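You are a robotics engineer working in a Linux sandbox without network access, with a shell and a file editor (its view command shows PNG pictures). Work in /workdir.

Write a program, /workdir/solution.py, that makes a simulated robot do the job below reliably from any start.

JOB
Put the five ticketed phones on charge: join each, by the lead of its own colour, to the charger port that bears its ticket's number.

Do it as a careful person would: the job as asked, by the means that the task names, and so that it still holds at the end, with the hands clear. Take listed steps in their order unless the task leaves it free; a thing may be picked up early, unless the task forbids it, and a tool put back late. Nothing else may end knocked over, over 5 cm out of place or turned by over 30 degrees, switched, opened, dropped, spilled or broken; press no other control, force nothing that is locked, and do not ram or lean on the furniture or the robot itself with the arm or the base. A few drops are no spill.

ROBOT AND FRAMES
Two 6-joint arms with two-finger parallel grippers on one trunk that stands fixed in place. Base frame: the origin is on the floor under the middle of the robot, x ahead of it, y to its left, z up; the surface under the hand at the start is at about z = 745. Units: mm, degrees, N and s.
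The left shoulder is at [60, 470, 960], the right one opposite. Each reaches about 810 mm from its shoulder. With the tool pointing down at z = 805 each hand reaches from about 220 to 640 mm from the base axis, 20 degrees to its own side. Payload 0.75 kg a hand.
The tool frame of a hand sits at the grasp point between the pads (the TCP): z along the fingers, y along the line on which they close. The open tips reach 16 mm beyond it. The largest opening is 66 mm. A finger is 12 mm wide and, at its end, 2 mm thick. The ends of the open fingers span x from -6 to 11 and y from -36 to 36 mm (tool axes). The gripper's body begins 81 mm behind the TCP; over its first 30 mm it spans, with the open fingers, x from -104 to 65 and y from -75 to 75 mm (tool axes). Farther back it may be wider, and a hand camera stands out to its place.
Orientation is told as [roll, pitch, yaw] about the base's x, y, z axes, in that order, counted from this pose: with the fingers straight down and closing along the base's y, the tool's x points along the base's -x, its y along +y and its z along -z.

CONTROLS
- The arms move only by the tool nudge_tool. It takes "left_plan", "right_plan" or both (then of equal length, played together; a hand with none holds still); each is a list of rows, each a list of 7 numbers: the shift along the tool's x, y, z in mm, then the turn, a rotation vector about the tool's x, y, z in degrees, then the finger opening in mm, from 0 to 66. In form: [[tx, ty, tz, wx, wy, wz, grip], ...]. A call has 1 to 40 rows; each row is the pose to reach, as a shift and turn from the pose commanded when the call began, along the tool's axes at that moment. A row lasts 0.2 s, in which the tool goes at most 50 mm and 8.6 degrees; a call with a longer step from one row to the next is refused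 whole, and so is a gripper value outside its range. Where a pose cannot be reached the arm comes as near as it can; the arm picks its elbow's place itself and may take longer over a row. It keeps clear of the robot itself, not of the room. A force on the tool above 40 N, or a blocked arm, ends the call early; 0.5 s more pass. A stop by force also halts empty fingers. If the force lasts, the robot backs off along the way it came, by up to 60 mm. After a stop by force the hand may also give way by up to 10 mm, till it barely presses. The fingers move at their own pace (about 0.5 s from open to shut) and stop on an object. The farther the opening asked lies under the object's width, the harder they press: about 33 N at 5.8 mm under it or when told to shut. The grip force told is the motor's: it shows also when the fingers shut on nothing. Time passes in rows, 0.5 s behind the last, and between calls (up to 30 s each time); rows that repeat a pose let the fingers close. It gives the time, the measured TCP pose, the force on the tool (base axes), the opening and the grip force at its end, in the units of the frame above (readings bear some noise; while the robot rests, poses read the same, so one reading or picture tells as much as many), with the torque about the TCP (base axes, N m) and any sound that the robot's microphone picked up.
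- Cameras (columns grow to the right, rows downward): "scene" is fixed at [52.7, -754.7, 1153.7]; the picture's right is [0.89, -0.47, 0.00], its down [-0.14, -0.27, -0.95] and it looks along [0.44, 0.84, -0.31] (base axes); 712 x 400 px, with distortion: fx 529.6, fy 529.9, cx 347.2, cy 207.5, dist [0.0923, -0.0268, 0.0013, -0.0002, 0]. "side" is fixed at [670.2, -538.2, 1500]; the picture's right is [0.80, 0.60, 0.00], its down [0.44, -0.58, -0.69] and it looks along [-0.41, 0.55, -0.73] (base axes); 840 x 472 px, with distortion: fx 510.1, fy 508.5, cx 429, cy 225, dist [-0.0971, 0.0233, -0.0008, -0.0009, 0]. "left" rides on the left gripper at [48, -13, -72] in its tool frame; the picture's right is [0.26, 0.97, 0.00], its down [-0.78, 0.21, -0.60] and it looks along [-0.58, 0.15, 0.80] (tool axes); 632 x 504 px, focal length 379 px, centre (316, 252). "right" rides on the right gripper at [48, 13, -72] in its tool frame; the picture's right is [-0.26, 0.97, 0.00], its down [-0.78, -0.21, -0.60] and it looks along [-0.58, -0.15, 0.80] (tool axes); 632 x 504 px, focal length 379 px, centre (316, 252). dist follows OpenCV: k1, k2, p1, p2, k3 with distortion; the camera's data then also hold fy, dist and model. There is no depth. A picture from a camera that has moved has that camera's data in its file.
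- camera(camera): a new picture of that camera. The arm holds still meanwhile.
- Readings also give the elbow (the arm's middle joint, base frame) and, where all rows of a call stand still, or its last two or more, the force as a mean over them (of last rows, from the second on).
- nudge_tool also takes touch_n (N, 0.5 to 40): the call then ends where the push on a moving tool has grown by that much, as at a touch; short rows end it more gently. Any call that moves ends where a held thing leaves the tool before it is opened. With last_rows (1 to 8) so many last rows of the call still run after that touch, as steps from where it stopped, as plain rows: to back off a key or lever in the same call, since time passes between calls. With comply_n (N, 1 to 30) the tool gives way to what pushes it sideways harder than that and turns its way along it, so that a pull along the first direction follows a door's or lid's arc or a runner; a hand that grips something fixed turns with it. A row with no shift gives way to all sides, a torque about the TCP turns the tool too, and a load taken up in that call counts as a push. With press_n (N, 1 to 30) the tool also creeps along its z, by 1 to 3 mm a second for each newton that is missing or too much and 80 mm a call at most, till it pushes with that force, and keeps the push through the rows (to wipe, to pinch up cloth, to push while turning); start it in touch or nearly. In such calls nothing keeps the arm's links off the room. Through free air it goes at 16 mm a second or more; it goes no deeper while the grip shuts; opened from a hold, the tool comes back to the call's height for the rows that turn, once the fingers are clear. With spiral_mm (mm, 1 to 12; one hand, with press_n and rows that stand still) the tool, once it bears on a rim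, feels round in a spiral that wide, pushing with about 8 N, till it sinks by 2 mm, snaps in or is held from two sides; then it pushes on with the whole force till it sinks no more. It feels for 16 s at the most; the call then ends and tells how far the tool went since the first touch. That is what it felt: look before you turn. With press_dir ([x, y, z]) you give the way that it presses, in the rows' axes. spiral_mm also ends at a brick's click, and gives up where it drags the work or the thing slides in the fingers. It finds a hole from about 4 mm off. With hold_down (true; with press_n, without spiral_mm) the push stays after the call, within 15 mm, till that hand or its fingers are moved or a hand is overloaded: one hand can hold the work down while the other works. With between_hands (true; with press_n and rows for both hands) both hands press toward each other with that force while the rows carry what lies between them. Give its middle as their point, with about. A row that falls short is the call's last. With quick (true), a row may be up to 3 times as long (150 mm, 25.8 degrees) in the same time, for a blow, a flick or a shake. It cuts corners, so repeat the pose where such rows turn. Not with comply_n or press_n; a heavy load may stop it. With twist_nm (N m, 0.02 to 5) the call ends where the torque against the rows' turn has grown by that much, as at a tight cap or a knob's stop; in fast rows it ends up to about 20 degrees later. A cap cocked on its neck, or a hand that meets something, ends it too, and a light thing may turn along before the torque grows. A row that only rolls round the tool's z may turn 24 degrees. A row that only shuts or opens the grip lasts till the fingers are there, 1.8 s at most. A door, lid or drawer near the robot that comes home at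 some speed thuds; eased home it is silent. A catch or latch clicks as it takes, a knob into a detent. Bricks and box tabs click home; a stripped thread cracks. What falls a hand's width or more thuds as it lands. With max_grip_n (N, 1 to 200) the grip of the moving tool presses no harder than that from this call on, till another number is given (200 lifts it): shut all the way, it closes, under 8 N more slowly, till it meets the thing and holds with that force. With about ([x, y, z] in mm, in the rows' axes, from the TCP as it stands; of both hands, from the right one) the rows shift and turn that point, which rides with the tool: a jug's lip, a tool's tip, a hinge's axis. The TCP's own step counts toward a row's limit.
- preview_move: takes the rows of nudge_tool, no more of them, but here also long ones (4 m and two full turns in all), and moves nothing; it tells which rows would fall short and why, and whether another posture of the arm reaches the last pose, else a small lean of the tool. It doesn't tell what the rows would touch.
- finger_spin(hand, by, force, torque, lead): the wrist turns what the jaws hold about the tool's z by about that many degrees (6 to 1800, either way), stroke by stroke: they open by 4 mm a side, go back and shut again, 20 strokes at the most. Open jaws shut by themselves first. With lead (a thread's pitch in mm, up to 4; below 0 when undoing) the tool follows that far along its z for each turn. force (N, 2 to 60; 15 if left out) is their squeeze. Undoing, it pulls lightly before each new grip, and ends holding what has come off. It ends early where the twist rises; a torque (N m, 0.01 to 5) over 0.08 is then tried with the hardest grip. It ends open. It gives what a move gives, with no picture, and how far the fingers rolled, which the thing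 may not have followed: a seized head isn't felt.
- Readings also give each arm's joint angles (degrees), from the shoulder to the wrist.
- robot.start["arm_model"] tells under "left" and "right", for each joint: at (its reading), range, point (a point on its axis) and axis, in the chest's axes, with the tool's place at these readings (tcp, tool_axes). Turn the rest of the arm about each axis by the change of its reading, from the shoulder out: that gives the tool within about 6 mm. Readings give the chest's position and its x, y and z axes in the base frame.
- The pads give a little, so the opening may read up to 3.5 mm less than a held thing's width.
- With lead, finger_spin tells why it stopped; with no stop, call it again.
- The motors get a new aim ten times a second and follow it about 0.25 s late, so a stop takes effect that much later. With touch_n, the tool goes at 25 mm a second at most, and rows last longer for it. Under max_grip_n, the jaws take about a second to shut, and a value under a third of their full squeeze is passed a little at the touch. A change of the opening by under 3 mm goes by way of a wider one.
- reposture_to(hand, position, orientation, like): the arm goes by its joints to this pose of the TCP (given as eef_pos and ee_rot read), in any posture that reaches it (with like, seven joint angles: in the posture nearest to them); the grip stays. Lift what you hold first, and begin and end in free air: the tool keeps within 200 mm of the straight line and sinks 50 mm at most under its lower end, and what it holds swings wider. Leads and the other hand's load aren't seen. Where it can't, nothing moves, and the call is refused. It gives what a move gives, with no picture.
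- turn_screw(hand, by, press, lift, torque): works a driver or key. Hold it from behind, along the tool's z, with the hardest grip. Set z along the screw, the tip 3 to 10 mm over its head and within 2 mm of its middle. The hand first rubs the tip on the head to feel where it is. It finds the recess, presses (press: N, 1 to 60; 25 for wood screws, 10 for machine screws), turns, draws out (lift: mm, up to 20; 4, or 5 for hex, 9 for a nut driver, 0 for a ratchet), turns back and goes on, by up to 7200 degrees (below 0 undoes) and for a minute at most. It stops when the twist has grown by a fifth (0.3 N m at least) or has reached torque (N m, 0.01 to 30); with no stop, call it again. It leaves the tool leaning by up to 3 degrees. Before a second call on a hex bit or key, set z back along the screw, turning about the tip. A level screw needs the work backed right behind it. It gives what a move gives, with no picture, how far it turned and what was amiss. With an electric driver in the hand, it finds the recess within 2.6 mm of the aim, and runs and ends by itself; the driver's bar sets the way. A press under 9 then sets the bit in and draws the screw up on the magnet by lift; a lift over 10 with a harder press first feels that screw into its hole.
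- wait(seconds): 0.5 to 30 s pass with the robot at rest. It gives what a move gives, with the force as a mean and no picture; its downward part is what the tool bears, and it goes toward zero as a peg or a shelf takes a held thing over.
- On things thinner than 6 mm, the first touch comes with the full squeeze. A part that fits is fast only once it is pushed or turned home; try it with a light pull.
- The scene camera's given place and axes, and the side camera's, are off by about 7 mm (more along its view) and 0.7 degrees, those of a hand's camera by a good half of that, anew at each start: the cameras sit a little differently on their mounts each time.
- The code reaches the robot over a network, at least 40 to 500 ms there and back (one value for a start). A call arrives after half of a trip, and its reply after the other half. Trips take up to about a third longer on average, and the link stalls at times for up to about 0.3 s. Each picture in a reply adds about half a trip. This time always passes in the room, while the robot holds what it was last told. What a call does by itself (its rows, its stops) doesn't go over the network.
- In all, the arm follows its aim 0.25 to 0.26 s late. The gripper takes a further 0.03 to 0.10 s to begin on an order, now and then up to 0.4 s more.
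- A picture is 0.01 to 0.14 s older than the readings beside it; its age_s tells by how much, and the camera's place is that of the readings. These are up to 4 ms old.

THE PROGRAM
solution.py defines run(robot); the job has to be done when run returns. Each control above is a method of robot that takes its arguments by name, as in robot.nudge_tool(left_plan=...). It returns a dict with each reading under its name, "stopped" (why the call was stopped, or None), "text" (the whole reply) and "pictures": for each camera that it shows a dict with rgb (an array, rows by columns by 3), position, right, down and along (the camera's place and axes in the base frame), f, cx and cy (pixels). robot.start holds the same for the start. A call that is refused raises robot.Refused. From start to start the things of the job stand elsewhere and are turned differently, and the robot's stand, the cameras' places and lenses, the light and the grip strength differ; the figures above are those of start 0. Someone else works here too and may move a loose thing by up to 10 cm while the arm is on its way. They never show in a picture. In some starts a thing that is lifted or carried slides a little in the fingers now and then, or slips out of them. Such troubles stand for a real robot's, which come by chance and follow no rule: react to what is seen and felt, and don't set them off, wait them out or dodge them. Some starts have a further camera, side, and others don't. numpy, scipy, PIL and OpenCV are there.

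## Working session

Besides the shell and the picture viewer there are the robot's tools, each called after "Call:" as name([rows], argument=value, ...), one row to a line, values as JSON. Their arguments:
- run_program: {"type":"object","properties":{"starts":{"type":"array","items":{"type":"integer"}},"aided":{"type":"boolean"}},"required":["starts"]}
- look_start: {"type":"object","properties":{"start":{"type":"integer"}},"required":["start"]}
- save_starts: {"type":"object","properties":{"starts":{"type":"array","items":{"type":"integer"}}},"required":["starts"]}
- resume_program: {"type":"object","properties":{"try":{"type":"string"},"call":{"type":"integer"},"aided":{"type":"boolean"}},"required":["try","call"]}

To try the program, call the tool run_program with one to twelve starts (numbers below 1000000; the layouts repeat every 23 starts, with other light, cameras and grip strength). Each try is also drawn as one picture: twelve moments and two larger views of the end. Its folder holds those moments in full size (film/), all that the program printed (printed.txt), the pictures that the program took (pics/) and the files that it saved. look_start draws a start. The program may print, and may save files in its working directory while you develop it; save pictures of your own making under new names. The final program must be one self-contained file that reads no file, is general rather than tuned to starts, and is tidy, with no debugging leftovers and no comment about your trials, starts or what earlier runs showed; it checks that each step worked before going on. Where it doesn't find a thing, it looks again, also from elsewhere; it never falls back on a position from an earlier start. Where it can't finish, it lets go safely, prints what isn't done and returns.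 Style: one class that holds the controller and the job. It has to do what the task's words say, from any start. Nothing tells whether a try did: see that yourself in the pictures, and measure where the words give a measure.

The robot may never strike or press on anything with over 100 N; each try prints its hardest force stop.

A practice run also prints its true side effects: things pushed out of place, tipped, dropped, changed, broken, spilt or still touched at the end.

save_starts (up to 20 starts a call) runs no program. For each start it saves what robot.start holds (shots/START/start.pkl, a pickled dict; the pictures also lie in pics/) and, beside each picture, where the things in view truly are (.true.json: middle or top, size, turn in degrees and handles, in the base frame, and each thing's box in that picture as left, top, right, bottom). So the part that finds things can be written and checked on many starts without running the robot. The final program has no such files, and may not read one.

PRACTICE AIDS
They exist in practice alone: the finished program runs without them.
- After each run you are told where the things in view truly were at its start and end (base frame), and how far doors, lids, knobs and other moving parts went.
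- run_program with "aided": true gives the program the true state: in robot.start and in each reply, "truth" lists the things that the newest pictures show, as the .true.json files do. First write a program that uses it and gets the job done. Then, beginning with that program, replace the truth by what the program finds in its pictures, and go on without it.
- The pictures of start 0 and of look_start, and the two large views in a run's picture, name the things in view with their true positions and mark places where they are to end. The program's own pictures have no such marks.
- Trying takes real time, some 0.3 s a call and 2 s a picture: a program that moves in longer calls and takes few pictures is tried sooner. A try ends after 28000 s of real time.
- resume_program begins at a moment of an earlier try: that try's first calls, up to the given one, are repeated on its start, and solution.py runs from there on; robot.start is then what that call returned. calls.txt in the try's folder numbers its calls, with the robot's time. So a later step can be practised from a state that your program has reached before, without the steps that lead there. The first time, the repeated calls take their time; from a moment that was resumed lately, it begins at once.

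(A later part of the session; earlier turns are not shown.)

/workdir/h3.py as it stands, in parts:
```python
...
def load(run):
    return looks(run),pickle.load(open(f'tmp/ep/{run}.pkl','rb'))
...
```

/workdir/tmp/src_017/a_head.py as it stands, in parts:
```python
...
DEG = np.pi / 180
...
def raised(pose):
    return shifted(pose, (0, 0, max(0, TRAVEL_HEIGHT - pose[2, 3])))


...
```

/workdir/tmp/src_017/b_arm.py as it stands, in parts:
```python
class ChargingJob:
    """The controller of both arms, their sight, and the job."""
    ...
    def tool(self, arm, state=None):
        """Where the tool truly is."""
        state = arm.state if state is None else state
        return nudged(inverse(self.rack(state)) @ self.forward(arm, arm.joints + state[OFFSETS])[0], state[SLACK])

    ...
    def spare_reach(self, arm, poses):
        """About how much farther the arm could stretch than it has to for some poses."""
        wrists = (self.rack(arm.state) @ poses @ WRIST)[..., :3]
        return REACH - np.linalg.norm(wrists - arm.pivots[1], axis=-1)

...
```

Call:
run_program(starts=[0,1,2,3,4,5,6,7,8,9,10,11], aided=true)

```text
start 0: the program ran to its end; ended at 1532 s after 842 calls; force stops 0; side effects: none; picture: runs/017_start0/film.png
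truly, at the start (base frame, mm): red lead middle [299.0, -27.0, 747.0]; large red plug middle [420.0, 20.0, 749.0], turned -80.0 degrees; small red plug middle [428.0, -31.0, 749.0], turned -80.0 degrees; yellow lead middle [336.0, -199.0, 749.0]; large yellow plug middle [461.0, -238.0, 749.0], turned -116.0 degrees; small yellow plug middle [433.0, -282.0, 749.0], turned -114.0 degrees; blue lead middle [279.0, 167.0, 748.0]; large blue plug middle [371.0, 258.0, 749.0], turned -57.0 degrees; small blue plug middle [396.0, 218.0, 749.0], turned -56.0 degrees; green lead middle [341.0, 134.0, 748.0]; large green plug middle [469.0, 158.0, 749.0], turned -86.0 degrees; small green plug middle [466.0, 106.0, 749.0], turned -94.0 degrees; purple lead middle [292.0, -162.0, 748.0]; large purple plug middle [406.0, -96.0, 749.0], turned -71.0 degrees; small purple plug middle [415.0, -140.0, 749.0], turned -71.0 degrees; yellow phone middle [600.0, 135.0, 785.0], turned -90.0 degrees
truly, at the end (base frame, mm): red lead middle [423.0, 82.0, 768.0]; large red plug middle [516.0, -26.0, 784.0], turned -91.0 degrees; small red plug middle [516.0, 224.0, 785.0], turned -88.0 degrees; yellow lead middle [447.0, 39.0, 772.0]; large yellow plug middle [516.0, 67.0, 784.0], turned -92.0 degrees; small yellow plug middle [516.0, 134.0, 785.0], turned 91.0 degrees; blue lead middle [428.0, -38.0, 778.0]; large blue plug middle [515.0, -56.0, 786.0], turned -93.0 degrees; small blue plug middle [516.0, -124.0, 785.0], turned -93.0 degrees; green lead middle [412.0, -93.0, 763.0]; large green plug middle [516.0, 35.0, 784.0], turned -88.0 degrees; small green plug middle [516.0, -214.0, 785.0], turned -91.0 degrees; purple lead middle [435.0, -125.0, 769.0]; large purple plug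 middle [516.0, 4.0, 785.0], turned -87.0 degrees; small purple plug middle [516.0, -304.0, 784.0], turned -93.0 degrees; stained battery middle [390.0, -530.0, 761.0], turned -90.0 degrees
Setback with the small plug for bay 2: the right hand cannot reach that far
Setback with the small plug for bay 2: the right hand cannot reach that far
Setback with the small plug for bay 2: the right hand cannot reach that far
Setback with the small plug for bay 2: the right hand cannot reach that far
Setback with the small plug for bay 4: something else came up with it
Setback with the small plug for bay 4: the fingers did not close on it alone
Setback with the small plug for bay 1: the right hand cannot reach that far
Setback with the small plug for bay 1: the right hand cannot reach that far
Setback with the small plug for bay 1: the right hand cannot reach that far
Setback with the small plug for bay 1: the right hand cannot reach that far
Setback with the small plug for bay 1: the fingers did not close on it alone
Setback with the small plug for bay 1: the right hand cannot reach that far
Setback with the small plug for bay 1: the right hand cannot reach that far

start 1: the program ran to its end; ended at 976 s after 622 calls; force stops 0; side effects: none; picture: runs/017_start1/film.png
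truly, at the start (base frame, mm): red lead middle [340.0, 1.0, 748.0]; large red plug middle [438.0, 86.0, 749.0], turned -64.0 degrees; small red plug middle [462.0, 40.0, 749.0], turned -61.0 degrees; yellow lead middle [309.0, -254.0, 747.0]; large yellow plug middle [422.0, -191.0, 749.0], turned -73.0 degrees; small yellow plug middle [437.0, -241.0, 749.0], turned -73.0 degrees; blue lead middle [301.0, 286.0, 747.0]; large blue plug middle [409.0, 358.0, 749.0], turned -67.0 degrees; small blue plug middle [429.0, 310.0, 749.0], turned -67.0 degrees; green lead middle [334.0, 186.0, 747.0]; large green plug middle [464.0, 200.0, 749.0], turned -96.0 degrees; small green plug middle [456.0, 148.0, 749.0], turned -97.0 degrees; purple lead middle [339.0, 24.0, 749.0]; large purple plug middle [461.0, -15.0, 750.0], turned -122.0 degrees; small purple plug middle [436.0, -64.0, 749.0], turned -118.0 degrees; blue phone middle [600.0, -25.0, 785.0], turned -90.0 degrees
truly, at the end (base frame, mm): red lead middle [444.0, 170.0, 768.0]; large red plug middle [515.0, 74.0, 785.0], turned -91.0 degrees; small red plug middle [516.0, 323.0, 785.0], turned -85.0 degrees; yellow lead middle [445.0, 128.0, 774.0]; large yellow plug middle [516.0, 167.0, 785.0], turned -90.0 degrees; small yellow plug middle [516.0, 235.0, 785.0], turned -87.0 degrees; blue lead middle [392.0, -5.0, 763.0]; large blue plug middle [516.0, 43.0, 785.0], turned -90.0 degrees; small blue plug middle [515.0, -25.0, 785.0], turned -91.0 degrees; green lead middle [411.0, 10.0, 757.0]; large green plug middle [516.0, 136.0, 785.0], turned -90.0 degrees; small green plug middle [515.0, -115.0, 785.0], turned -91.0 degrees; purple lead middle [441.0, -17.0, 773.0]; large purple plug middle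 [516.0, 105.0, 785.0], turned -92.0 degrees; small purple plug middle [516.0, -204.0, 785.0], turned -91.0 degrees; stained battery middle [390.0, -430.0, 761.0], turned -90.0 degrees
Setback with the small plug for bay 1: the right hand cannot reach that far
Setback with the small plug for bay 1: the right hand cannot reach that far
Setback with the small plug for bay 1: the right hand cannot reach that far
Setback with the small plug for bay 1: the right hand cannot reach that far
Setback with the small plug for bay 1: the right hand cannot reach that far
Setback with the small plug for bay 1: the right hand cannot reach that far

start 2: the program ran to its end; ended at 1038 s after 613 calls; force stops 0; side effects: none; picture: runs/017_start2/film.png
truly, at the start (base frame, mm): red lead middle [301.0, -35.0, 749.0]; large red plug middle [400.0, 25.0, 749.0], turned -77.0 degrees; small red plug middle [440.0, -19.0, 749.0], turned -80.0 degrees; yellow lead middle [359.0, -283.0, 747.0]; large yellow plug middle [483.0, -245.0, 749.0], turned -85.0 degrees; small yellow plug middle [488.0, -297.0, 749.0], turned -85.0 degrees; blue lead middle [299.0, 313.0, 747.0]; large blue plug middle [427.0, 292.0, 749.0], turned -111.0 degrees; small blue plug middle [408.0, 243.0, 749.0], turned -111.0 degrees; green lead middle [302.0, 144.0, 747.0]; large green plug middle [419.0, 198.0, 749.0], turned -77.0 degrees; small green plug middle [430.0, 148.0, 749.0], turned -77.0 degrees; purple lead middle [314.0, -67.0, 747.0]; large purple plug middle [443.0, -75.0, 749.0], turned -101.0 degrees; small purple plug middle [429.0, -125.0, 749.0], turned -107.0 degrees; blue phone middle [600.0, -75.0, 785.0], turned -90.0 degrees
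truly, at the end (base frame, mm): red lead middle [432.0, 135.0, 770.0]; large red plug middle [516.0, 24.0, 785.0], turned -92.0 degrees; small red plug middle [515.0, 273.0, 785.0], turned -85.0 degrees; yellow lead middle [407.0, 113.0, 767.0]; large yellow plug middle [515.0, 117.0, 785.0], turned -90.0 degrees; small yellow plug middle [516.0, 185.0, 785.0], turned -88.0 degrees; blue lead middle [391.0, -49.0, 764.0]; large blue plug middle [516.0, -8.0, 785.0], turned -88.0 degrees; small blue plug middle [515.0, -75.0, 785.0], turned -91.0 degrees; green lead middle [410.0, -58.0, 762.0]; large green plug middle [515.0, 85.0, 784.0], turned -87.0 degrees; small green plug middle [515.0, -166.0, 784.0], turned -88.0 degrees; purple lead middle [419.0, -96.0, 766.0]; large purple plug middle [515.0, 55.0, 785.0], turned -88.0 degrees; small purple plug middle [516.0, -254.0, 785.0], turned -91.0 degrees; stained battery middle [390.0, -480.0, 761.0], turned -90.0 degrees
Setback with the small plug for bay 2: something else came up with it
Setback with the small plug for bay 3: the right hand cannot reach that far
Setback with the small plug for bay 3: the right hand cannot reach that far
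Setback with the small plug for bay 3: the right hand cannot reach that far
Setback with the small plug for bay 3: the right hand cannot reach that far

start 3: the program ran to its end; ended at 1041 s after 635 calls; force stops 0; side effects: none; picture: runs/017_start3/film.png
truly, at the start (base frame, mm): red lead middle [337.0, 97.0, 747.0]; large red plug middle [461.0, 129.0, 749.0], turned -87.0 degrees; small red plug middle [464.0, 77.0, 749.0], turned -87.0 degrees; yellow lead middle [289.0, -178.0, 747.0]; large yellow plug middle [410.0, -132.0, 749.0], turned -81.0 degrees; small yellow plug middle [419.0, -183.0, 749.0], turned -81.0 degrees; blue lead middle [341.0, 259.0, 748.0]; large blue plug middle [439.0, 340.0, 749.0], turned -70.0 degrees; small blue plug middle [468.0, 293.0, 749.0], turned -61.0 degrees; green lead middle [297.0, 283.0, 748.0]; large green plug middle [417.0, 237.0, 750.0], turned -125.0 degrees; small green plug middle [389.0, 193.0, 749.0], turned -120.0 degrees; purple lead middle [312.0, -71.0, 747.0]; large purple plug middle [437.0, -39.0, 749.0], turned -87.0 degrees; small purple plug middle [439.0, -91.0, 749.0], turned -87.0 degrees; blue phone middle [600.0, -25.0, 785.0], turned -90.0 degrees
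truly, at the end (base frame, mm): red lead middle [432.0, 198.0, 766.0]; large red plug middle [515.0, 74.0, 785.0], turned -91.0 degrees; small red plug middle [516.0, 324.0, 785.0], turned -88.0 degrees; yellow lead middle [399.0, 183.0, 766.0]; large yellow plug middle [515.0, 166.0, 785.0], turned -88.0 degrees; small yellow plug middle [516.0, 234.0, 785.0], turned -87.0 degrees; blue lead middle [421.0, 50.0, 766.0]; large blue plug middle [516.0, 43.0, 785.0], turned -90.0 degrees; small blue plug middle [516.0, -25.0, 785.0], turned 90.0 degrees; green lead middle [411.0, 4.0, 770.0]; large green plug middle [516.0, 135.0, 785.0], turned -89.0 degrees; small green plug middle [515.0, -114.0, 785.0], turned -92.0 degrees; purple lead middle [418.0, -49.0, 764.0]; large purple plug middle [516.0, 105.0, 785.0], turned -89.0 degrees; small purple plug middle [516.0, -204.0, 785.0], turned -92.0 degrees; stained battery middle [390.0, -430.0, 761.0], turned -90.0 degrees
Setback with the small plug for bay 3: the fingers came down on something
Setback with the small plug for bay 3: the fingers came down on something
Setback with the small plug for bay 3: there is no room to lay it down
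Setback with the small plug for bay 3: it is not held as it should be

start 4: the program ran to its end; ended at 1148 s after 626 calls; force stops 0; side effects: none; picture: runs/017_start4/film.png
truly, at the start (base frame, mm): red lead middle [290.0, -80.0, 749.0]; large red plug middle [390.0, 10.0, 749.0], turned -64.0 degrees; small red plug middle [409.0, -47.0, 749.0], turned -54.0 degrees; yellow lead middle [324.0, -335.0, 747.0]; large yellow plug middle [444.0, -285.0, 749.0], turned -79.0 degrees; small yellow plug middle [453.0, -336.0, 749.0], turned -79.0 degrees; blue lead middle [295.0, 267.0, 748.0]; large blue plug middle [422.0, 253.0, 749.0], turned -104.0 degrees; small blue plug middle [409.0, 203.0, 749.0], turned -111.0 degrees; green lead middle [355.0, 180.0, 748.0]; large green plug middle [475.0, 159.0, 749.0], turned -115.0 degrees; small green plug middle [468.0, 107.0, 749.0], turned -107.0 degrees; purple lead middle [271.0, -103.0, 748.0]; large purple plug middle [400.0, -118.0, 750.0], turned -105.0 degrees; small purple plug middle [383.0, -165.0, 749.0], turned -106.0 degrees; yellow phone middle [600.0, 135.0, 785.0], turned -90.0 degrees
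truly, at the end (base frame, mm): red lead middle [448.0, 74.0, 771.0]; large red plug middle [516.0, -26.0, 785.0], turned -91.0 degrees; small red plug middle [515.0, 222.0, 785.0], turned -80.0 degrees; yellow lead middle [398.0, 97.0, 763.0]; large yellow plug middle [516.0, 67.0, 784.0], turned -90.0 degrees; small yellow plug middle [516.0, 134.0, 785.0], turned -89.0 degrees; blue lead middle [403.0, -71.0, 768.0]; large blue plug middle [515.0, -57.0, 785.0], turned -91.0 degrees; small blue plug middle [516.0, -124.0, 785.0], turned -92.0 degrees; green lead middle [413.0, -90.0, 763.0]; large green plug middle [516.0, 36.0, 785.0], turned -91.0 degrees; small green plug middle [516.0, -214.0, 785.0], turned -94.0 degrees; purple lead middle [448.0, -122.0, 762.0]; large purple plug middle [516.0, 5.0, 785.0], turned -90.0 degrees; small purple plug middle [516.0, -304.0, 785.0], turned -91.0 degrees; stained battery middle [395.0, -530.0, 761.0], turned -90.0 degrees
Setback with the large plug for bay 1: the right hand cannot reach that far
Setback with the large plug for bay 1: the right hand cannot reach that far
Setback with the large plug for bay 1: the right hand cannot reach that far
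Setback with the large plug for bay 1: the right hand cannot reach that far
Setback with the large plug for bay 1: the right hand cannot reach that far
Setback with the large plug for bay 3: the fingers came down on something

start 5: the program ran to its end; ended at 1490 s after 864 calls; force stops 0; side effects: none; picture: runs/017_start5/film.png
truly, at the start (base frame, mm): red lead middle [311.0, -10.0, 747.0]; large red plug middle [435.0, 26.0, 749.0], turned -86.0 degrees; small red plug middle [438.0, -26.0, 749.0], turned -86.0 degrees; yellow lead middle [375.0, -360.0, 747.0]; large yellow plug middle [466.0, -267.0, 749.0], turned -56.0 degrees; small yellow plug middle [495.0, -310.0, 749.0], turned -56.0 degrees; blue lead middle [293.0, 298.0, 747.0]; large blue plug middle [421.0, 313.0, 749.0], turned -95.0 degrees; small blue plug middle [416.0, 261.0, 749.0], turned -95.0 degrees; green lead middle [355.0, 86.0, 747.0]; large green plug middle [481.0, 114.0, 749.0], turned -89.0 degrees; small green plug middle [481.0, 62.0, 749.0], turned -89.0 degrees; purple lead middle [358.0, -115.0, 747.0]; large purple plug middle [487.0, -121.0, 749.0], turned -105.0 degrees; small purple plug middle [474.0, -172.0, 749.0], turned -105.0 degrees; yellow phone middle [600.0, 185.0, 785.0], turned -90.0 degrees
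truly, at the end (base frame, mm): red lead middle [438.0, 134.0, 773.0]; large red plug middle [516.0, 24.0, 785.0], turned -90.0 degrees; small red plug middle [516.0, 273.0, 785.0], turned -82.0 degrees; yellow lead middle [403.0, 136.0, 776.0]; large yellow plug middle [516.0, 117.0, 784.0], turned -91.0 degrees; small yellow plug middle [515.0, 185.0, 784.0], turned 91.0 degrees; blue lead middle [391.0, -37.0, 762.0]; large blue plug middle [515.0, -7.0, 785.0], turned -89.0 degrees; small blue plug middle [515.0, -74.0, 784.0], turned -91.0 degrees; green lead middle [416.0, -11.0, 763.0]; large green plug middle [516.0, 87.0, 785.0], turned -93.0 degrees; small green plug middle [516.0, -164.0, 784.0], turned -91.0 degrees; purple lead middle [417.0, -100.0, 767.0]; large purple plug middle [515.0, 55.0, 785.0], turned -89.0 degrees; small purple plug middle [516.0, -254.0, 784.0], turned -92.0 degrees; stained battery middle [390.0, -480.0, 761.0], turned -90.0 degrees
Setback with the small plug for bay 4: there is no room to lay it down
Setback with the large plug for bay 1: the left hand cannot reach that far
Setback with the large plug for bay 1: the left hand cannot reach that far
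Setback with the large plug for bay 1: the left hand cannot reach that far
Setback with the large plug for bay 1: the left hand cannot reach that far
Setback with the large plug for bay 1: the left hand cannot reach that far
Setback with the large plug for bay 1: the left hand cannot reach that far
Setback with the small plug for bay 3: the fingers came down on something
Setback with the small plug for bay 2: the right hand was stopped: stopped in row 8 (right hand): the held thing left the tool; the commanded pose is now the measured one

start 6: the program ran to its end; ended at 1538 s after 792 calls; force stops 0; side effects: none; picture: runs/017_start6/film.png
truly, at the start (base frame, mm): red lead middle [352.0, 51.0, 748.0]; large red plug middle [479.0, 75.0, 749.0], turned -89.0 degrees; small red plug middle [477.0, 23.0, 749.0], turned -90.0 degrees; yellow lead middle [354.0, -228.0, 748.0]; large yellow plug middle [476.0, -267.0, 749.0], turned -121.0 degrees; small yellow plug middle [453.0, -313.0, 749.0], turned -121.0 degrees; blue lead middle [355.0, 385.0, 747.0]; large blue plug middle [477.0, 343.0, 749.0], turned -120.0 degrees; small blue plug middle [451.0, 299.0, 749.0], turned -120.0 degrees; green lead middle [277.0, 84.0, 748.0]; large green plug middle [379.0, 164.0, 749.0], turned -64.0 degrees; small green plug middle [401.0, 116.0, 749.0], turned -63.0 degrees; purple lead middle [315.0, -135.0, 748.0]; large purple plug middle [452.0, -121.0, 749.0], turned -95.0 degrees; small purple plug middle [428.0, -168.0, 749.0], turned -93.0 degrees; blue phone middle [600.0, -75.0, 785.0], turned -90.0 degrees
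truly, at the end (base frame, mm): red lead middle [426.0, 151.0, 765.0]; large red plug middle [515.0, 25.0, 784.0], turned -96.0 degrees; small red plug middle [516.0, 274.0, 785.0], turned -89.0 degrees; yellow lead middle [463.0, 95.0, 780.0]; large yellow plug middle [516.0, 117.0, 785.0], turned 88.0 degrees; small yellow plug middle [516.0, 184.0, 785.0], turned -88.0 degrees; blue lead middle [392.0, -43.0, 761.0]; large blue plug middle [516.0, -7.0, 785.0], turned -90.0 degrees; small blue plug middle [516.0, -76.0, 784.0], turned -90.0 degrees; green lead middle [420.0, 1.0, 766.0]; large green plug middle [516.0, 86.0, 785.0], turned -89.0 degrees; small green plug middle [407.0, -180.0, 752.0], turned -145.0 degrees; purple lead middle [447.0, -76.0, 769.0]; large purple plug middle [516.0, 55.0, 784.0], turned -90.0 degrees; small purple plug middle [516.0, -253.0, 785.0], turned -95.0 degrees; red phone middle [600.0, 275.0, 785.0], turned -90.0 degrees
Setback with the large plug for bay 4: the fingers came down on something
Setback with the large plug for bay 4: the fingers did not close on it alone
Setback with the large plug for bay 4: there is no room to lay it down
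Setback with the large plug for bay 4: the fingers came down on something
Setback with the large plug for bay 4: something else came up with it
Setback with the large plug for bay 4: the fingers came down on something
Setback with the large plug for bay 4: it is not held as it should be

start 7: the program ran to its end; ended at 1450 s after 775 calls; force stops 0; side effects: none; picture: runs/017_start7/film.png
truly, at the start (base frame, mm): red lead middle [295.0, 2.0, 747.0]; large red plug middle [413.0, 55.0, 749.0], turned -77.0 degrees; small red plug middle [424.0, 5.0, 749.0], turned -77.0 degrees; yellow lead middle [332.0, -226.0, 747.0]; large yellow plug middle [460.0, -210.0, 749.0], turned -94.0 degrees; small yellow plug middle [456.0, -262.0, 749.0], turned -94.0 degrees; blue lead middle [358.0, 253.0, 747.0]; large blue plug middle [458.0, 342.0, 749.0], turned -59.0 degrees; small blue plug middle [475.0, 293.0, 749.0], turned -62.0 degrees; green lead middle [354.0, 210.0, 749.0]; large green plug middle [483.0, 233.0, 749.0], turned -93.0 degrees; small green plug middle [478.0, 181.0, 749.0], turned -94.0 degrees; purple lead middle [358.0, -67.0, 747.0]; large purple plug middle [480.0, -24.0, 749.0], turned -82.0 degrees; small purple plug middle [487.0, -75.0, 749.0], turned -82.0 degrees; blue phone middle [600.0, -75.0, 785.0], turned -90.0 degrees
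truly, at the end (base frame, mm): red lead middle [441.0, 144.0, 768.0]; large red plug middle [515.0, 24.0, 784.0], turned -87.0 degrees; small red plug middle [516.0, 274.0, 784.0], turned -86.0 degrees; yellow lead middle [400.0, 132.0, 763.0]; large yellow plug middle [515.0, 117.0, 785.0], turned -90.0 degrees; small yellow plug middle [515.0, 184.0, 784.0], turned -88.0 degrees; blue lead middle [392.0, -50.0, 763.0]; large blue plug middle [516.0, -7.0, 785.0], turned -90.0 degrees; small blue plug middle [516.0, -75.0, 785.0], turned -90.0 degrees; green lead middle [405.0, -38.0, 762.0]; large green plug middle [516.0, 85.0, 785.0], turned -88.0 degrees; small green plug middle [515.0, -164.0, 784.0], turned -93.0 degrees; purple lead middle [439.0, -98.0, 762.0]; large purple plug middle [516.0, 55.0, 784.0], turned -89.0 degrees; small purple plug middle [515.0, -255.0, 785.0], turned -92.0 degrees; stained battery middle [390.0, -480.0, 761.0], turned -90.0 degrees
Setback with the large plug for bay 1: the fingers came down on something
Setback with the large plug for bay 1: there is no room to lay it down
Setback with the large plug for bay 1: the fingers came down on something
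Setback with the large plug for bay 1: the fingers came down on something
Setback with the large plug for bay 1: something else came up with it
Setback with the small plug for bay 3: the right hand cannot reach that far
Setback with the small plug for bay 3: the right hand cannot reach that far

start 8: the program ran to its end; ended at 1021 s after 546 calls; force stops 0; side effects: none; picture: runs/017_start8/film.png
truly, at the start (base frame, mm): red lead middle [348.0, 32.0, 748.0]; large red plug middle [468.0, 78.0, 749.0], turned -80.0 degrees; small red plug middle [477.0, 27.0, 749.0], turned -80.0 degrees; yellow lead middle [288.0, -316.0, 747.0]; large yellow plug middle [373.0, -218.0, 749.0], turned -53.0 degrees; small yellow plug middle [405.0, -260.0, 749.0], turned -53.0 degrees; blue lead middle [345.0, 220.0, 747.0]; large blue plug middle [442.0, 306.0, 749.0], turned -60.0 degrees; small blue plug middle [468.0, 260.0, 749.0], turned -60.0 degrees; green lead middle [272.0, 59.0, 748.0]; large green plug middle [378.0, 134.0, 749.0], turned -67.0 degrees; small green plug middle [396.0, 84.0, 749.0], turned -65.0 degrees; purple lead middle [277.0, -156.0, 747.0]; large purple plug middle [378.0, -75.0, 749.0], turned -63.0 degrees; small purple plug middle [401.0, -121.0, 749.0], turned -63.0 degrees; blue phone middle [600.0, -75.0, 785.0], turned -90.0 degrees
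truly, at the end (base frame, mm): red lead middle [430.0, 147.0, 773.0]; large red plug middle [515.0, 25.0, 784.0], turned -94.0 degrees; small red plug middle [516.0, 274.0, 785.0], turned -88.0 degrees; yellow lead middle [399.0, 133.0, 764.0]; large yellow plug middle [516.0, 117.0, 785.0], turned -90.0 degrees; small yellow plug middle [516.0, 184.0, 785.0], turned -88.0 degrees; blue lead middle [392.0, -50.0, 764.0]; large blue plug middle [516.0, -7.0, 785.0], turned -89.0 degrees; small blue plug middle [516.0, -75.0, 785.0], turned -90.0 degrees; green lead middle [411.0, -56.0, 763.0]; large green plug middle [516.0, 85.0, 785.0], turned -88.0 degrees; small green plug middle [516.0, -164.0, 785.0], turned -91.0 degrees; purple lead middle [419.0, -93.0, 764.0]; large purple plug middle [515.0, 54.0, 785.0], turned -88.0 degrees; small purple plug middle [516.0, -254.0, 785.0], turned -92.0 degrees; stained battery middle [390.0, -480.0, 761.0], turned -90.0 degrees
Setback with the small plug for bay 3: the right hand cannot reach that far

start 9: the program ran to its end; ended at 1502 s after 857 calls; force stops 0; side effects: none; picture: runs/017_start9/film.png
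truly, at the start (base frame, mm): red lead middle [289.0, -2.0, 747.0]; large red plug middle [387.0, 82.0, 749.0], turned -61.0 degrees; small red plug middle [412.0, 37.0, 749.0], turned -61.0 degrees; yellow lead middle [360.0, -269.0, 747.0]; large yellow plug middle [479.0, -218.0, 749.0], turned -78.0 degrees; small yellow plug middle [489.0, -269.0, 749.0], turned -78.0 degrees; blue lead middle [268.0, 272.0, 747.0]; large blue plug middle [397.0, 289.0, 749.0], turned -94.0 degrees; small blue plug middle [392.0, 237.0, 749.0], turned -94.0 degrees; green lead middle [338.0, 160.0, 747.0]; large green plug middle [465.0, 185.0, 749.0], turned -91.0 degrees; small green plug middle [464.0, 133.0, 749.0], turned -91.0 degrees; purple lead middle [349.0, -46.0, 747.0]; large purple plug middle [463.0, 23.0, 749.0], turned -94.0 degrees; small purple plug middle [460.0, -29.0, 749.0], turned -94.0 degrees; green phone middle [600.0, -165.0, 785.0], turned -90.0 degrees
truly, at the end (base frame, mm): red lead middle [420.0, 146.0, 775.0]; large red plug middle [516.0, 24.0, 785.0], turned -91.0 degrees; small red plug middle [515.0, 275.0, 785.0], turned -89.0 degrees; yellow lead middle [384.0, 19.0, 764.0]; large yellow plug middle [516.0, 116.0, 785.0], turned -89.0 degrees; small yellow plug middle [307.0, 39.0, 752.0], turned -34.0 degrees; blue lead middle [395.0, -22.0, 764.0]; large blue plug middle [516.0, -7.0, 785.0], turned -92.0 degrees; small blue plug middle [516.0, -75.0, 784.0], turned -91.0 degrees; green lead middle [415.0, -17.0, 764.0]; large green plug middle [516.0, 86.0, 785.0], turned -90.0 degrees; small green plug middle [516.0, -164.0, 785.0], turned -91.0 degrees; purple lead middle [416.0, -100.0, 767.0]; large purple plug middle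 [516.0, 54.0, 786.0], turned -86.0 degrees; small purple plug middle [514.0, -253.0, 785.0], turned -94.0 degrees; green phone middle [600.0, -165.0, 785.0], turned -90.0 degrees
Setback with the small plug for bay 2: the right hand cannot reach that far
Setback with the small plug for bay 2: the right hand cannot reach that far
Setback with the small plug for bay 2: the right hand cannot reach that far
Setback with the small plug for bay 2: the right hand cannot reach that far
Setback with the small plug for bay 2: the right hand cannot reach that far
Setback with the small plug for bay 2: the right hand cannot reach that far
Setback with the small plug for bay 4: the fingers came down on something
Setback with the small plug for bay 2: the fingers did not close on it alone
Setback with the small plug for bay 2: the right hand cannot reach that far
Setback with the small plug for bay 4: the fingers came down on something
Setback with the small plug for bay 2: something else came up with it
Setback with the small plug for bay 2: the right hand was stopped: stopped in row 8 (right hand): the held thing left the tool; the commanded pose is now the measured one

start 10: the program ran to its end; ended at 923 s after 561 calls; force stops 0; side effects: none; picture: runs/017_start10/film.png
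truly, at the start (base frame, mm): red lead middle [299.0, 95.0, 747.0]; large red plug middle [385.0, 192.0, 749.0], turned -53.0 degrees; small red plug middle [416.0, 150.0, 749.0], turned -53.0 degrees; yellow lead middle [348.0, -207.0, 747.0]; large yellow plug middle [465.0, -151.0, 749.0], turned -76.0 degrees; small yellow plug middle [477.0, -201.0, 749.0], turned -76.0 degrees; blue lead middle [335.0, 452.0, 747.0]; large blue plug middle [462.0, 424.0, 749.0], turned -114.0 degrees; small blue plug middle [440.0, 377.0, 749.0], turned -114.0 degrees; green lead middle [341.0, 333.0, 747.0]; large green plug middle [467.0, 304.0, 749.0], turned -115.0 degrees; small green plug middle [445.0, 257.0, 749.0], turned -115.0 degrees; purple lead middle [314.0, -69.0, 747.0]; large purple plug middle [424.0, -1.0, 749.0], turned -70.0 degrees; small purple plug middle [442.0, -50.0, 749.0], turned -70.0 degrees; blue phone middle [600.0, 25.0, 785.0], turned -90.0 degrees
truly, at the end (base frame, mm): red lead middle [426.0, 242.0, 766.0]; large red plug middle [516.0, 124.0, 785.0], turned -92.0 degrees; small red plug middle [516.0, 374.0, 785.0], turned -85.0 degrees; yellow lead middle [427.0, 191.0, 773.0]; large yellow plug middle [515.0, 217.0, 785.0], turned -90.0 degrees; small yellow plug middle [515.0, 284.0, 785.0], turned -88.0 degrees; blue lead middle [392.0, 61.0, 761.0]; large blue plug middle [516.0, 93.0, 785.0], turned -90.0 degrees; small blue plug middle [516.0, 24.0, 785.0], turned -90.0 degrees; green lead middle [430.0, 95.0, 774.0]; large green plug middle [516.0, 186.0, 785.0], turned -90.0 degrees; small green plug middle [516.0, -64.0, 785.0], turned -91.0 degrees; purple lead middle [427.0, 11.0, 765.0]; large purple plug middle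 [516.0, 155.0, 785.0], turned -90.0 degrees; small purple plug middle [516.0, -155.0, 784.0], turned -92.0 degrees; stained battery middle [390.0, -380.0, 761.0], turned -90.0 degrees
Setback with the small plug for bay 2: something else came up with it
Setback with the small plug for bay 4: the fingers did not close on it alone

start 11: the program ran to its end; ended at 429 s after 261 calls; force stops 0; side effects: none; picture: runs/017_start11/film.png
truly, at the start (base frame, mm): red lead middle [308.0, 61.0, 747.0]; large red plug middle [430.0, 21.0, 749.0], turned -120.0 degrees; small red plug middle [404.0, -24.0, 749.0], turned -120.0 degrees; yellow lead middle [345.0, -309.0, 747.0]; large yellow plug middle [443.0, -224.0, 749.0], turned -61.0 degrees; small yellow plug middle [468.0, -270.0, 749.0], turned -61.0 degrees; blue lead middle [331.0, 281.0, 748.0]; large blue plug middle [457.0, 316.0, 749.0], turned -85.0 degrees; small blue plug middle [458.0, 264.0, 749.0], turned -85.0 degrees; green lead middle [284.0, 206.0, 748.0]; large green plug middle [407.0, 210.0, 749.0], turned -101.0 degrees; small green plug middle [409.0, 159.0, 749.0], turned -100.0 degrees; purple lead middle [348.0, -61.0, 747.0]; large purple plug middle [473.0, -93.0, 749.0], turned -116.0 degrees; small purple plug middle [450.0, -140.0, 749.0], turned -116.0 degrees; blue phone middle [600.0, -75.0, 785.0], turned -90.0 degrees
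truly, at the end (base frame, mm): red lead middle [419.0, 147.0, 775.0]; large red plug middle [516.0, 24.0, 785.0], turned -90.0 degrees; small red plug middle [515.0, 274.0, 784.0], turned -89.0 degrees; yellow lead middle [345.0, -309.0, 747.0]; large yellow plug middle [443.0, -224.0, 749.0], turned -61.0 degrees; small yellow plug middle [468.0, -270.0, 749.0], turned -61.0 degrees; blue lead middle [331.0, 281.0, 748.0]; large blue plug middle [457.0, 316.0, 749.0], turned -85.0 degrees; small blue plug middle [458.0, 264.0, 749.0], turned -85.0 degrees; green lead middle [284.0, 206.0, 748.0]; large green plug middle [407.0, 210.0, 749.0], turned -101.0 degrees; small green plug middle [409.0, 159.0, 749.0], turned -100.0 degrees; purple lead middle [371.0, -162.0, 755.0]; large purple plug middle [412.0, 21.0, 749.0], turned -24.0 degrees; small purple plug middle [516.0, -255.0, 784.0], turned -91.0 degrees; blue phone middle [600.0, -75.0, 785.0], turned -90.0 degrees
cannot reach that far
Setback with the large plug for bay 1: the left hand cannot reach that far
Setback with the large plug for bay 1: the left hand cannot reach that far
Setback with the large plug for bay 1: the left hand cannot reach that far
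Setback with the large plug for bay 1: the left hand cannot reach that far
Setback with the large plug for bay 1: the left hand cannot reach that far
Setback with the large plug for bay 1: the left hand cannot reach that far
Setback with the large plug for bay 1: the left hand cannot reach that far
Setback with the small plug for bay 2: the left hand cannot reach that far
Setback with the small plug for bay 2: the left hand cannot reach that far
Setback with the small plug for bay 2: the left hand cannot reach that far
Setback with the small plug for bay 2: the left hand cannot reach that far
Setback with the small plug for bay 2: the left hand cannot reach that far
Setback with the small plug for bay 2: the left hand cannot reach that far
Setback with the small plug for bay 2: the left hand cannot reach that far
Setback with the large plug for bay 2: the left hand cannot reach that far
Setback with the large plug for bay 2: the left hand cannot reach that far
Setback with the large plug for bay 2: the left hand cannot reach that far
Setback with the large plug for bay 2: the left hand cannot reach that far
Setback with the large plug for bay 2: the left hand cannot reach that far
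Setback with the large plug for bay 2: the left hand cannot reach that far
Setback with the large plug for bay 2: the left hand cannot reach that far
Setback with the large plug for bay 4: the left hand cannot reach that far
Setback with the large plug for bay 4: the left hand cannot reach that far
Setback with the large plug for bay 4: the left hand cannot reach that far
Setback with the large plug for bay 4: the left hand cannot reach that far
Setback with the large plug for bay 4: the left hand cannot reach that far
Setback with the large plug for bay 4: the left hand cannot reach that far
Setback with the large plug for bay 4: the left hand cannot reach that far
Not done: the large plug for bay 1 is not plugged in.
Not done: the large plug for bay 2 is not plugged in.
Not done: the small plug for bay 2 is not plugged in.
Not done: the large plug for bay 3 is not plugged in.
Not done: the small plug for bay 3 is not plugged in.
Not done: the large plug for bay 4 is not plugged in.
Not done: the small plug for bay 4 is not plugged in.
```

```bash
cd /workdir && grep -nE "ORDER|SETBACK|TRIED|FEED| leg | spot | found |INSPECTED|heard|^CK" runs/017_start11/notes.txt | head -50
```

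```text
47:ORDER ['large red', 'small red', 'small purple', 'large purple', 'small green', 'large green', 'large yellow', 'small yellow', 'small blue', 'large blue']
48:CK 26 t48 ADVANCE large red
53: found large red [-86.6 -37.6   3.5] [  0.9  -1.2 -30.1] TRUE [-87.7 -38.2   4. ] yaw -30.0 tilt 90 z[0. 9.]
54: leg left direct cost 0.1 grip 0.1 [-17.4   0.   16.3] [  0. -33.   0.] 30.789765487294254 body cpu 0.1
98:    heard 62 ['heard: snap']
101: FEED left large red [0. 0.] from [-1.8 -0.2 -0.5] to [ 8.  -0.1  0.6] SNAP True calls 16
104:TRIED large red True t119
105:CK 65 t119 ADVANCE small red
109: found small red [-112.3  -82.7    2.9] [  1.7  -1.1 -29. ] TRUE [-113.3  -83.2    4. ] yaw -29.0 tilt 90 z[0. 8.]
110: leg left direct cost 0.1 grip 0.1 [-17.7   0.   16.8] [  0. -33.   0.] 26.34907636470754 body cpu 0.1
147:    heard 95 ['heard: snap']
150: FEED left small red [0. 0.] from [-2.6  0.5 -0.1] to [ 4.5 -0.5  0.7] SNAP True calls 13
153:TRIED small red True t170
154:CK 98 t170 ADVANCE small purple
159: found small purple [ -67.1 -198.4    3.7] [  0.4   0.5 -25.8] TRUE [ -67.1 -198.8    4. ] yaw -26.0 tilt 90 z[0. 8.]
160: leg right direct cost 0.1 grip 0.1 [-17.8   0.   16.9] [  0. -33.   0.] 26.232045338687172 body cpu 0.2
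210:    heard 135 ['heard: snap']
213: FEED right small purple [0. 0.] from [-1.1  1.2  1.1] to [5.6 0.3 2.1] SNAP True calls 12
216:TRIED small purple True t230
217:CK 138 t230 ADVANCE large purple
221: found large purple [ -39.9 -145.9    3.9] [ 0.3  0.  13. ] TRUE [ -40.8 -146.1    4. ] yaw 13.0 tilt 90 z[0. 9.]
222: leg right relay cost 4.6 grip 0.1 [-17.4   0.   16.4] [  0. -33.   0.] 30.728827474594354 body cpu 0.1
223: spot [-115.  -10.    0.] [ 0.   0.  51.9] cpu 0.1
242: spot [-175.  -30.    0.] [ 0.   0.  45.9] cpu 0.1
247:TRIED large purple False t272
248:CK 157 t272 ADVANCE large purple
253: found large purple [-180.1  -26.2    3.7] [-0.3  0.2 78. ] TRUE [-181.2  -26.7    4. ] yaw 78.0 tilt 90 z[0. 9.]
254: leg left direct cost 0.6 grip 0.6 [-13.    0.   16.1] [  0. -18.   0.] 30.727065913351417 body cpu 0.3
270:SETBACK large purple RuntimeError('the left hand cannot reach that far')
273: spot [-125.  -10.    0.] [ 0.  0. 60.] cpu 0.1
279:TRIED large purple False t308
280:CK 174 t308 ADVANCE large purple
287: found large purple [-128.4  -14.4    4.4] [-0.2 -2.1 68.9] TRUE [-128.8  -14.2    4. ] yaw 68.0 tilt 90 z[0. 9.]
288: leg left direct cost 1.0 grip 1.0 [-10.    0.   16.1] [  0. -18.   0.] 30.72255935422092 body cpu 0.4
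301:SETBACK large purple RuntimeError('the fingers came down on something')
306:TRIED large purple False t334
307:CK 187 t334 ADVANCE large purple
308:SETBACK large purple RuntimeError('the left hand cannot reach that far')
312:TRIED large purple False t336
313:CK 188 t336 ADVANCE large purple
314:SETBACK large purple RuntimeError('the left hand cannot reach that far')
318:TRIED large purple False t337
319:CK 189 t337 ADVANCE large purple
320:SETBACK large purple RuntimeError('the left hand cannot reach that far')
324:TRIED large purple False t338
325:CK 190 t338 ADVANCE large purple
326:SETBACK large purple RuntimeError('the left hand cannot reach that far')
330:TRIED large purple False t340
331:CK 191 t340 ADVANCE small green
332:SETBACK small green RuntimeError('the left hand cannot reach that far')
```

```bash
cd /workdir && for s in 0 1 2 4 5 7 8 9 11; do echo "== $s"; grep -m1 -B9 "cannot reach" runs/017_start$s/notes.txt | cut -c1-220; done
```

```text
== 0
     trim to [-153.5  -35.9   14.8] off [1.  0.4 0.1]
   settled 0.1 above
 grip 26.23420470332409 -> 25.6 0.0 F [-1.6 -2.9 -0.1]
  #156 r t301 [-155.7  -35.    19.7] [ -0.4 -18.8 -83.9] want [   4  154 -103] miss [18  0 21 -2 13  6] F [-2.3 -4.2  1.3] w 25.6 j5 89 
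     trim to [-153.5  -35.9    4. ] off [-2.2 -0.5 -0.8]
  #157 r t302 [-152.5  -34.5   19.4] [ -0.3 -18.6 -84.3] want [-17  21 -49] miss [-11  37 -69   6  38   2] F [-2.  -3.7  0.7] w 25.6 j5 90 
     trim to [-153.5  -35.9    3.2] off [ 1.   0.1 -0.3]
   settled -1.1 above
 grip 0 -> 11.3 33.1 F [1.5 1.9 4.6]
SETBACK small green RuntimeError('the right hand cannot reach that far')
== 1
   settled -4.7 above
 grip 26.286964945470523 -> 26.1 0.0 F [-1.2 -1.1  1. ]
  #430 r t684 [-186.  -149.8   20.5] [ -0.2 -25.5 -90.3] want [  6 100 -75] miss [18 -6 19 -3 -4 -7] F [-1.8 -4.4  1.4] w 26.1 j5 94 
     trim to [-184.6 -153.3    4.5] off [-1.5  0.2 -0.2]
   settled -0.2 above
 grip 0 -> 11.3 31.2 F [-1.1 -3.9  0.9]
  #432 r t688 [-180.7 -118.9   85.6] [  1.  -23.5 -91. ] want [  111   551 -2456] miss [ -19  214 -409  -21  177  -53] F [-1.5 -2.8  0.7] w 11.3 j5 112 
  #433 look r 0 [ 0.  0. -0.] [0. 0. 0.]
 held True [-16.2   0.1  16.3] [ -0.6 -28.2   0.1] 0.8 [-180.8 -134.1   68.7] [  1.5   4.8 -90.4] TRUE [-183.2 -135.7   69. ] yaw 269.0 tilt 87 z[64. 74.]
SETBACK small purple RuntimeError('the right hand cannot reach that far')
== 2
  #496 l t849 [-200.   -79.5   82.3] [ -0.   -1.9 -59.6] want [   0 -608 -127] miss [  6  22 -65  -6   3  14] F [ 0.3  1.  -0.6] w 23.9 j5 73 
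TRIED small blue False t849
CK 496 t849 ADVANCE small blue
  #497 l t853 [-208.6  313.8  219.7] [-0.1 -0.6 -0.1] want [-4024 -6105  6530] miss [-14 -65   0 -18   4 -19] F [ 2.1 -1.5  0.8] w 23.9 j5 71 
  #498 r t857 [-220.1  -81.   121.5] [0.  0.1 0.4] want [ 3974  4857 -4891] miss [  4 -15  98   7 -84 -43] F [-1.5 -2.4  0.3] w 65.9 j5 70 
  #499 look r 103 [ 0.   0.1 -0. ] [-0.  -0.   0.5]
   fit small blue [-197.2  -90.4    2.6] [  1.2  -1.9 -61.5] q 0.92 (1.00 0.72) m 0.92 looks 1 cpu 0.1
 found small blue [-197.2  -90.4    2.6] [  1.2  -1.9 -61.5] TRUE [-197.9  -90.7    4. ] yaw -62.0 tilt 90 z[0. 8.]
 leg right direct cost 0.1 grip 0.1 [-17.7   0.   16.9] [  0. -33.   0.] 26.30418842248328 body cpu 0.1
SETBACK small blue RuntimeError('the right hand cannot reach that far')
== 4
   fit large purple [-104.9 -156.9    4.2] [ -0.3   1.8 -88.2] q 0.89 (0.92 0.81) m 0.87 looks 1 cpu 0.2
 found large purple [-104.9 -156.9    4.2] [ -0.3   1.8 -88.2] TRUE [-106.  -156.4    4. ] yaw -90.0 tilt 90 z[0. 9.]
 leg right relay cost 6.8 grip 2.3 [-26.9   0.   16.4] [  0. -33.   0.] 24.725943872157963 body cpu 0.2
  #346 r t635 [-124.4  -93.6  124.8] [0.1 0.  0.3] want [   22   697 -1215] miss [-16 -22  44   7 -24 -48] F [-1.6 -3.1  0.6] w 65.8 j5 74 
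  #347 look r 86 [-0. -0. -0.] [0.1 0.1 0.1]
 leg right relay cost 6.0 grip 1.5 [-26.9   0.   16.4] [  0. -33.   0.] 24.725943872157963 body cpu 0.2
 spot [-105. -100.    0.] [  0.   0. -60.] cpu 0.1
  #348 r t638 [-202.8  -95.6  229.5] [ 0.2 -0.4  0.2] want [  666 -1635   671] miss [ 41  44 -60 -18 -25  19] F [0.9 3.7 1.3] w 65.8 j5 83 
  #349 look r 134 [-0.  0. -0.] [-0.2  0.   0.2]
SETBACK large purple RuntimeError('the right hand cannot reach that far')
== 5
  #499 l t885 [-198.6  -48.3   27.5] [  0.6 -18.4  77.3] want [ -85 -322 1646] miss [-21 -21 165   7 -80 -36] F [ 1.2 -5.3  1. ] w 0.0 j5 91 
  #500 l t886 [-197.4  -51.4   27.3] [  0.2 -18.6  77.7] want [  18   59 -133] miss [  -5   64 -106  -30  115   30] F [-3.2  8.   7.2] w 0.0 j5 92 
     trim to [-198.   -52.    11.1] off [ 0.9  1.9 -0.3]
   settled -5.0 above
 grip 30.723939299754544 -> 31.1 0.1 F [-0.2  1.4  0.9]
  #502 l t890 [-197.5  -52.2   18.8] [  0.3 -18.9  77.5] want [  16  133 -126] miss [ -5  16   5 -21  -6  -3] F [-3.8  9.3  6.4] w 30.4 j5 92 
     trim to [-198.  -52.    4.] off [ 0.8  1.2 -1.7]
   settled -1.7 above
 grip 0 -> 16.1 25.5 F [-0.9  5.5  4.4]
SETBACK large purple RuntimeError('the left hand cannot reach that far')
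== 7
  #538 l t1050 [-213.5  -46.5   77. ] [  0.4 -33.3 -60.1] want [    8 -1070   602] miss [ 11  23 -19 -97  16  80] F [ 2.3 -2.4 -2. ] w 23.2 j5 17 
TRIED small blue False t1050
CK 538 t1050 ADVANCE small blue
  #539 l t1054 [-210.4  319.2  220.2] [-0.3 -0.4  0.3] want [-4071 -4133  1894] miss [-28 -64  30  15 -15  -1] F [ 0.3  0.1 -0.7] w 23.2 j5 72 
  #540 r t1058 [-223.6  -70.   124.3] [-0.2  0.1  0.9] want [ 4119  4919 -5095] miss [ 47 -28  66   2 -11 -40] F [-1.5 -2.8 -1.2] w 65.9 j5 68 
  #541 look r 107 [-0.  -0.   0.1] [-0.2 -0.1 -0. ]
   fit small blue [-196.7  -80.8    2.6] [  0.5   0.2 -74.8] q 0.92 (1.00 0.75) m 0.92 looks 1 cpu 0.3
 found small blue [-196.7  -80.8    2.6] [  0.5   0.2 -74.8] TRUE [-197.9  -81.5    4. ] yaw -76.0 tilt 90 z[0. 8.]
 leg right direct cost 0.3 grip 0.3 [-15.3   0.   16.9] [  0. -25.   0.] 26.247884388903266 body cpu 0.3
SETBACK small blue RuntimeError('the right hand cannot reach that far')
== 8
     trim to [-192.4  -59.1   15.4] off [-1.3 -0.4 -1.4]
  #444 r t831 [-192.8  -55.9   29.7] [ -0.3 -24.5 -60.1] want [-11  14 -32] miss [ -8  25 -43   2   5   7] F [-2.1 -4.7  0. ] w 0.0 j5 91 
     trim to [-192.4  -59.1   14. ] off [ 1.   0.6 -0.5]
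   settled -1.9 above
 grip 26.215330536489517 -> 26.0 0.1 F [0.2 1.1 0.6]
  #446 r t834 [-193.   -56.6   20.8] [ -0.8 -25.  -60.2] want [ 10 114 -53] miss [ -8  39 -74  -1  54  10] F [-1.6 -4.5  1.3] w 26.0 j5 91 
     trim to [-192.4  -59.1    4.6] off [ 0.7 -0.3 -0. ]
   settled -0.0 above
 grip 0 -> 11.2 32.4 F [1.  4.8 4.4]
SETBACK small blue RuntimeError('the right hand cannot reach that far')
== 9
  #215 l t356 [-177.8  -65.6   78.2] [ -0.4 -31.3 -50. ] want [   50 -1018   585] miss [-23  -7  41 -12 -52  60] F [ 1.  -1.9 -1.2] w 23.6 j5 20 
TRIED small green False t356
CK 215 t356 ADVANCE small green
  #216 l t360 [-194.7  312.   218.7] [-0.7 -1.   0.1] want [-4086 -4550  2855] miss [ 25 -35 -12  27 -70  28] F [ 0.3 -0.8 -1.7] w 23.6 j5 66 
  #217 r t364 [-181.2  -93.7  128.1] [-0.1 -0.   0.3] want [ 3541  4994 -5290] miss [ -4 -79  81 -12   9 -30] F [-1.5 -2.7  0.5] w 66.0 j5 72 
  #218 look r 108 [-0.1  0.1  0. ] [0.1 0.1 0.2]
   fit small green [-162.1  -94.7    3.9] [ -0.1  -1.8 -96. ] q 0.94 (1.00 0.81) m 0.94 looks 1 cpu 0.2
 found small green [-162.1  -94.7    3.9] [ -0.1  -1.8 -96. ] TRUE [-162.8  -94.7    4. ] yaw 265.0 tilt 90 z[0. 8.]
 leg right direct cost 0.6 grip 0.6 [-13.2   0.   16.6] [  0. -18.   0.] 26.209852168828967 body cpu 0.2
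SETBACK small green RuntimeError('the right hand cannot reach that far')
== 11
     trim to [-180.2  -38.1   15.8] off [ 1.1  1.3 -3.7]
   settled -3.7 above
 grip 30.727065913351417 -> 31.0 0.1 F [ 0.6 -0.3  1.4]
  #167 l t294 [-178.7  -40.6   22.4] [ -0.2 -17.9  78.9] want [  15  130 -119] miss [ -7 -35  22  -7 -55  -1] F [-0.1  0.4  0. ] w 31.0 j5 91 
     trim to [-180.2  -38.1    4. ] off [ 1.8 -1.4  1.9]
  #168 l t296 [-181.   -37.7   19.3] [  0.2 -18.5  78.6] want [ 9  1 43] miss [  1 -17  63 -11 -20   3] F [-0.2 -0.5  3.5] w 31.1 j5 90 
     trim to [-180.2  -38.1    4. ] off [-0.6  1.7 -1.1]
   settled -1.1 above
 grip 0 -> 16.1 24.0 F [-0.8  2.5  3.5]
SETBACK large purple RuntimeError('the left hand cannot reach that far')
```

```bash
cd /workdir && sed -n 280,318p runs/017_start11/notes.txt | cut -c1-220; cat > k2.py <<'EOF'
from off import *
def ck(run,n):
    j=ChargingJob.__new__(ChargingJob); _,d=pickle.load(open(f'runs/{run}/ck{n:04d}.pkl','rb')); j.__dict__.update(d); j.views=[]; j.troubles=(RuntimeError,); return j
if __name__=='__main__':
    j=ck('017_start11',188); a=j.arms[0]
    print(a.joints/DEG,a.limits/DEG,j.spare_reach(a,j.tool(a)),j.spare_reach(a,raised(j.tool(a))),j.tool(a))
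    for e in (0,5,10,15,20,25,30):
        q=a.joints.copy(); q[2]=e*DEG; q0=a.joints; a.joints=q; print(e,j.spare_reach(a,j.tool(a))); a.joints=q0
    for e in range(30,181,10):
        q=a.joints.copy(); q[2]=e*DEG; q0=a.joints; a.joints=q; print(e,j.spare_reach(a,j.tool(a))); a.joints=q0
EOF
python k2.py
```

```text
CK 174 t308 ADVANCE large purple
  #175 l t312 [-150.8  -18.2  119.9] [1.1 0.1 0.5] want [ -552 -1524  2098] miss [ 23  38  30 -53  28  89] F [ 1.9 -3.2 -0.4] w 66.2 j5 79 
  #176 look l 79 [0.  0.  0.1] [-0.2 -0.   0. ]
   fit large purple [-128.2  -14.4    3.7] [-0.  -0.5 68.3] q 0.94 (1.00 0.81) m 0.94 looks 1 cpu 0.1
  #177 l t314 [-194.5   10.8  125.5] [ 0.3  0.2 -0.3] want [  216 -1117  1928] miss [-16   9 -28  -1  59 -47] F [ 1.5 -2.8 -1. ] w 66.2 j5 70 
  #178 look l 100 [0. 0. 0.] [-0.2  0.1 -0.1]
   fit large purple [-128.4  -14.4    4.4] [-0.2 -2.1 68.9] q 0.94 (1.00 0.81) m 0.94 looks 2 cpu 0.2
 found large purple [-128.4  -14.4    4.4] [-0.2 -2.1 68.9] TRUE [-128.8  -14.2    4. ] yaw 68.0 tilt 90 z[0. 9.]
 leg left direct cost 1.0 grip 1.0 [-10.    0.   16.1] [  0. -18.   0.] 30.72255935422092 body cpu 0.4
  #179 l t320 [-137.4  -41.1   87.9] [ -0.9 -17.2  69. ] want [  305  3499 -5451] miss [  -2 -236  181    8  -65  -10] F [ 0.7 -1.6  0.3] w 45.1 j5 100 
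  #180 look l 32 [-0.3  0.  -0.4] [-0.   1.4  0.2]
   approach [-127.5  -14.     3.7] [-0.3 -0.1 69. ] TRUE [-128.8  -14.2    4. ] yaw 68.0 tilt 90 z[0. 9.] goal [-131.1  -23.4   20.5] [  0. -18.  69.]
 grip 1 -> 0.0 17.9 F [-2.3  3.6 -0.7]
  #182 l t326 [-135.3  -21.8   27.9] [  0.8 -18.6  68.7] want [-146 -103 1230] miss [28 46 27  2 33 16] F [-2.1 -2.  16.6] w 0.0 j5 90 
  #183 l t327 [-133.9  -22.8   27.8] [  0.6 -18.7  68.8] want [ -29   60 -131] miss [ 28  -3  20 -18  44  -8] F [-9.7  7.9 18.9] w 0.0 j5 90 
     trim to [-130.7  -22.3   11.4] off [-2.9  0.8 -0.1]
   settled -4.5 above
 grip 30.72255935422092 -> 29.4 0.1 F [-7.9  5.8 18. ]
  #185 l t329 [-131.5  -27.5   27.6] [ -0.1 -18.5  69. ] want [ -39  143 -140] miss [ 30 -28 -88 -14  57  -5] F [-8.8  5.9 23.8] w 28.6 j5 91 
     trim to [-130.7  -22.3    4. ] off [-0.3 -4.   7.1]
   settled 7.1 above
SETBACK large purple RuntimeError('the fingers came down on something')
   recover left
 grip 36.6 -> 35.1 0.1 F [-8.4  7.6 21.8]
  #187 l t334 [-133.3  -32.9   67.3] [  1.  -19.3  69.3] want [   97   179 -1725] miss [ -63  117  387   20 -258   75] F [-0.7  2.5  0. ] w 36.7 j5 103 
   recover right
TRIED large purple False t334
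CK 187 t334 ADVANCE large purple
SETBACK large purple RuntimeError('the left hand cannot reach that far')
   recover left
 grip 44.7 -> 44.7 0.0 F [ 0.8 -2.4 -0.6]
   recover right
TRIED large purple False t336
CK 188 t336 ADVANCE large purple
SETBACK large purple RuntimeError('the left hand cannot reach that far')
   recover left
 grip 52.7 -> 52.9 0.0 F [-0.8  0.8  0.1]
   recover right
TRIED large purple False t337
[ 59.45  70.37  21.22 -17.81 101.91 125.63] [[-175. -104.    2. -175. -105. -175.]
 [ 175.   70.  178.  175.  126.  175.]] -15.50210632637993 -19.1986902246814 [[  -0.33   -0.94    0.1  -133.12]
 [  -0.88    0.35    0.31  -33.72]
 [  -0.33    0.01   -0.95   66.06]
 [   0.      0.      0.      1.  ]]
0 -14.91053751276786
5 -16.918172829753303
10 -17.77442302485815
15 -17.4776577065561
20 -16.028441947304714
25 -13.429535211327106
30 -9.685886118758049
30 -9.685886118758049
40 1.204959342672396
50 16.561182244785982
60 36.26587188832423
70 60.169004738221815
80 88.08857958319902
90 119.81199193783397
100 155.09763419049978
110 193.676703291002
120 235.25518945201344
130 279.51600137048734
140 326.12113683551576
150 374.71366250409443
160 424.9187078156418
170 476.33976039259426
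180 528.5204034289841
```

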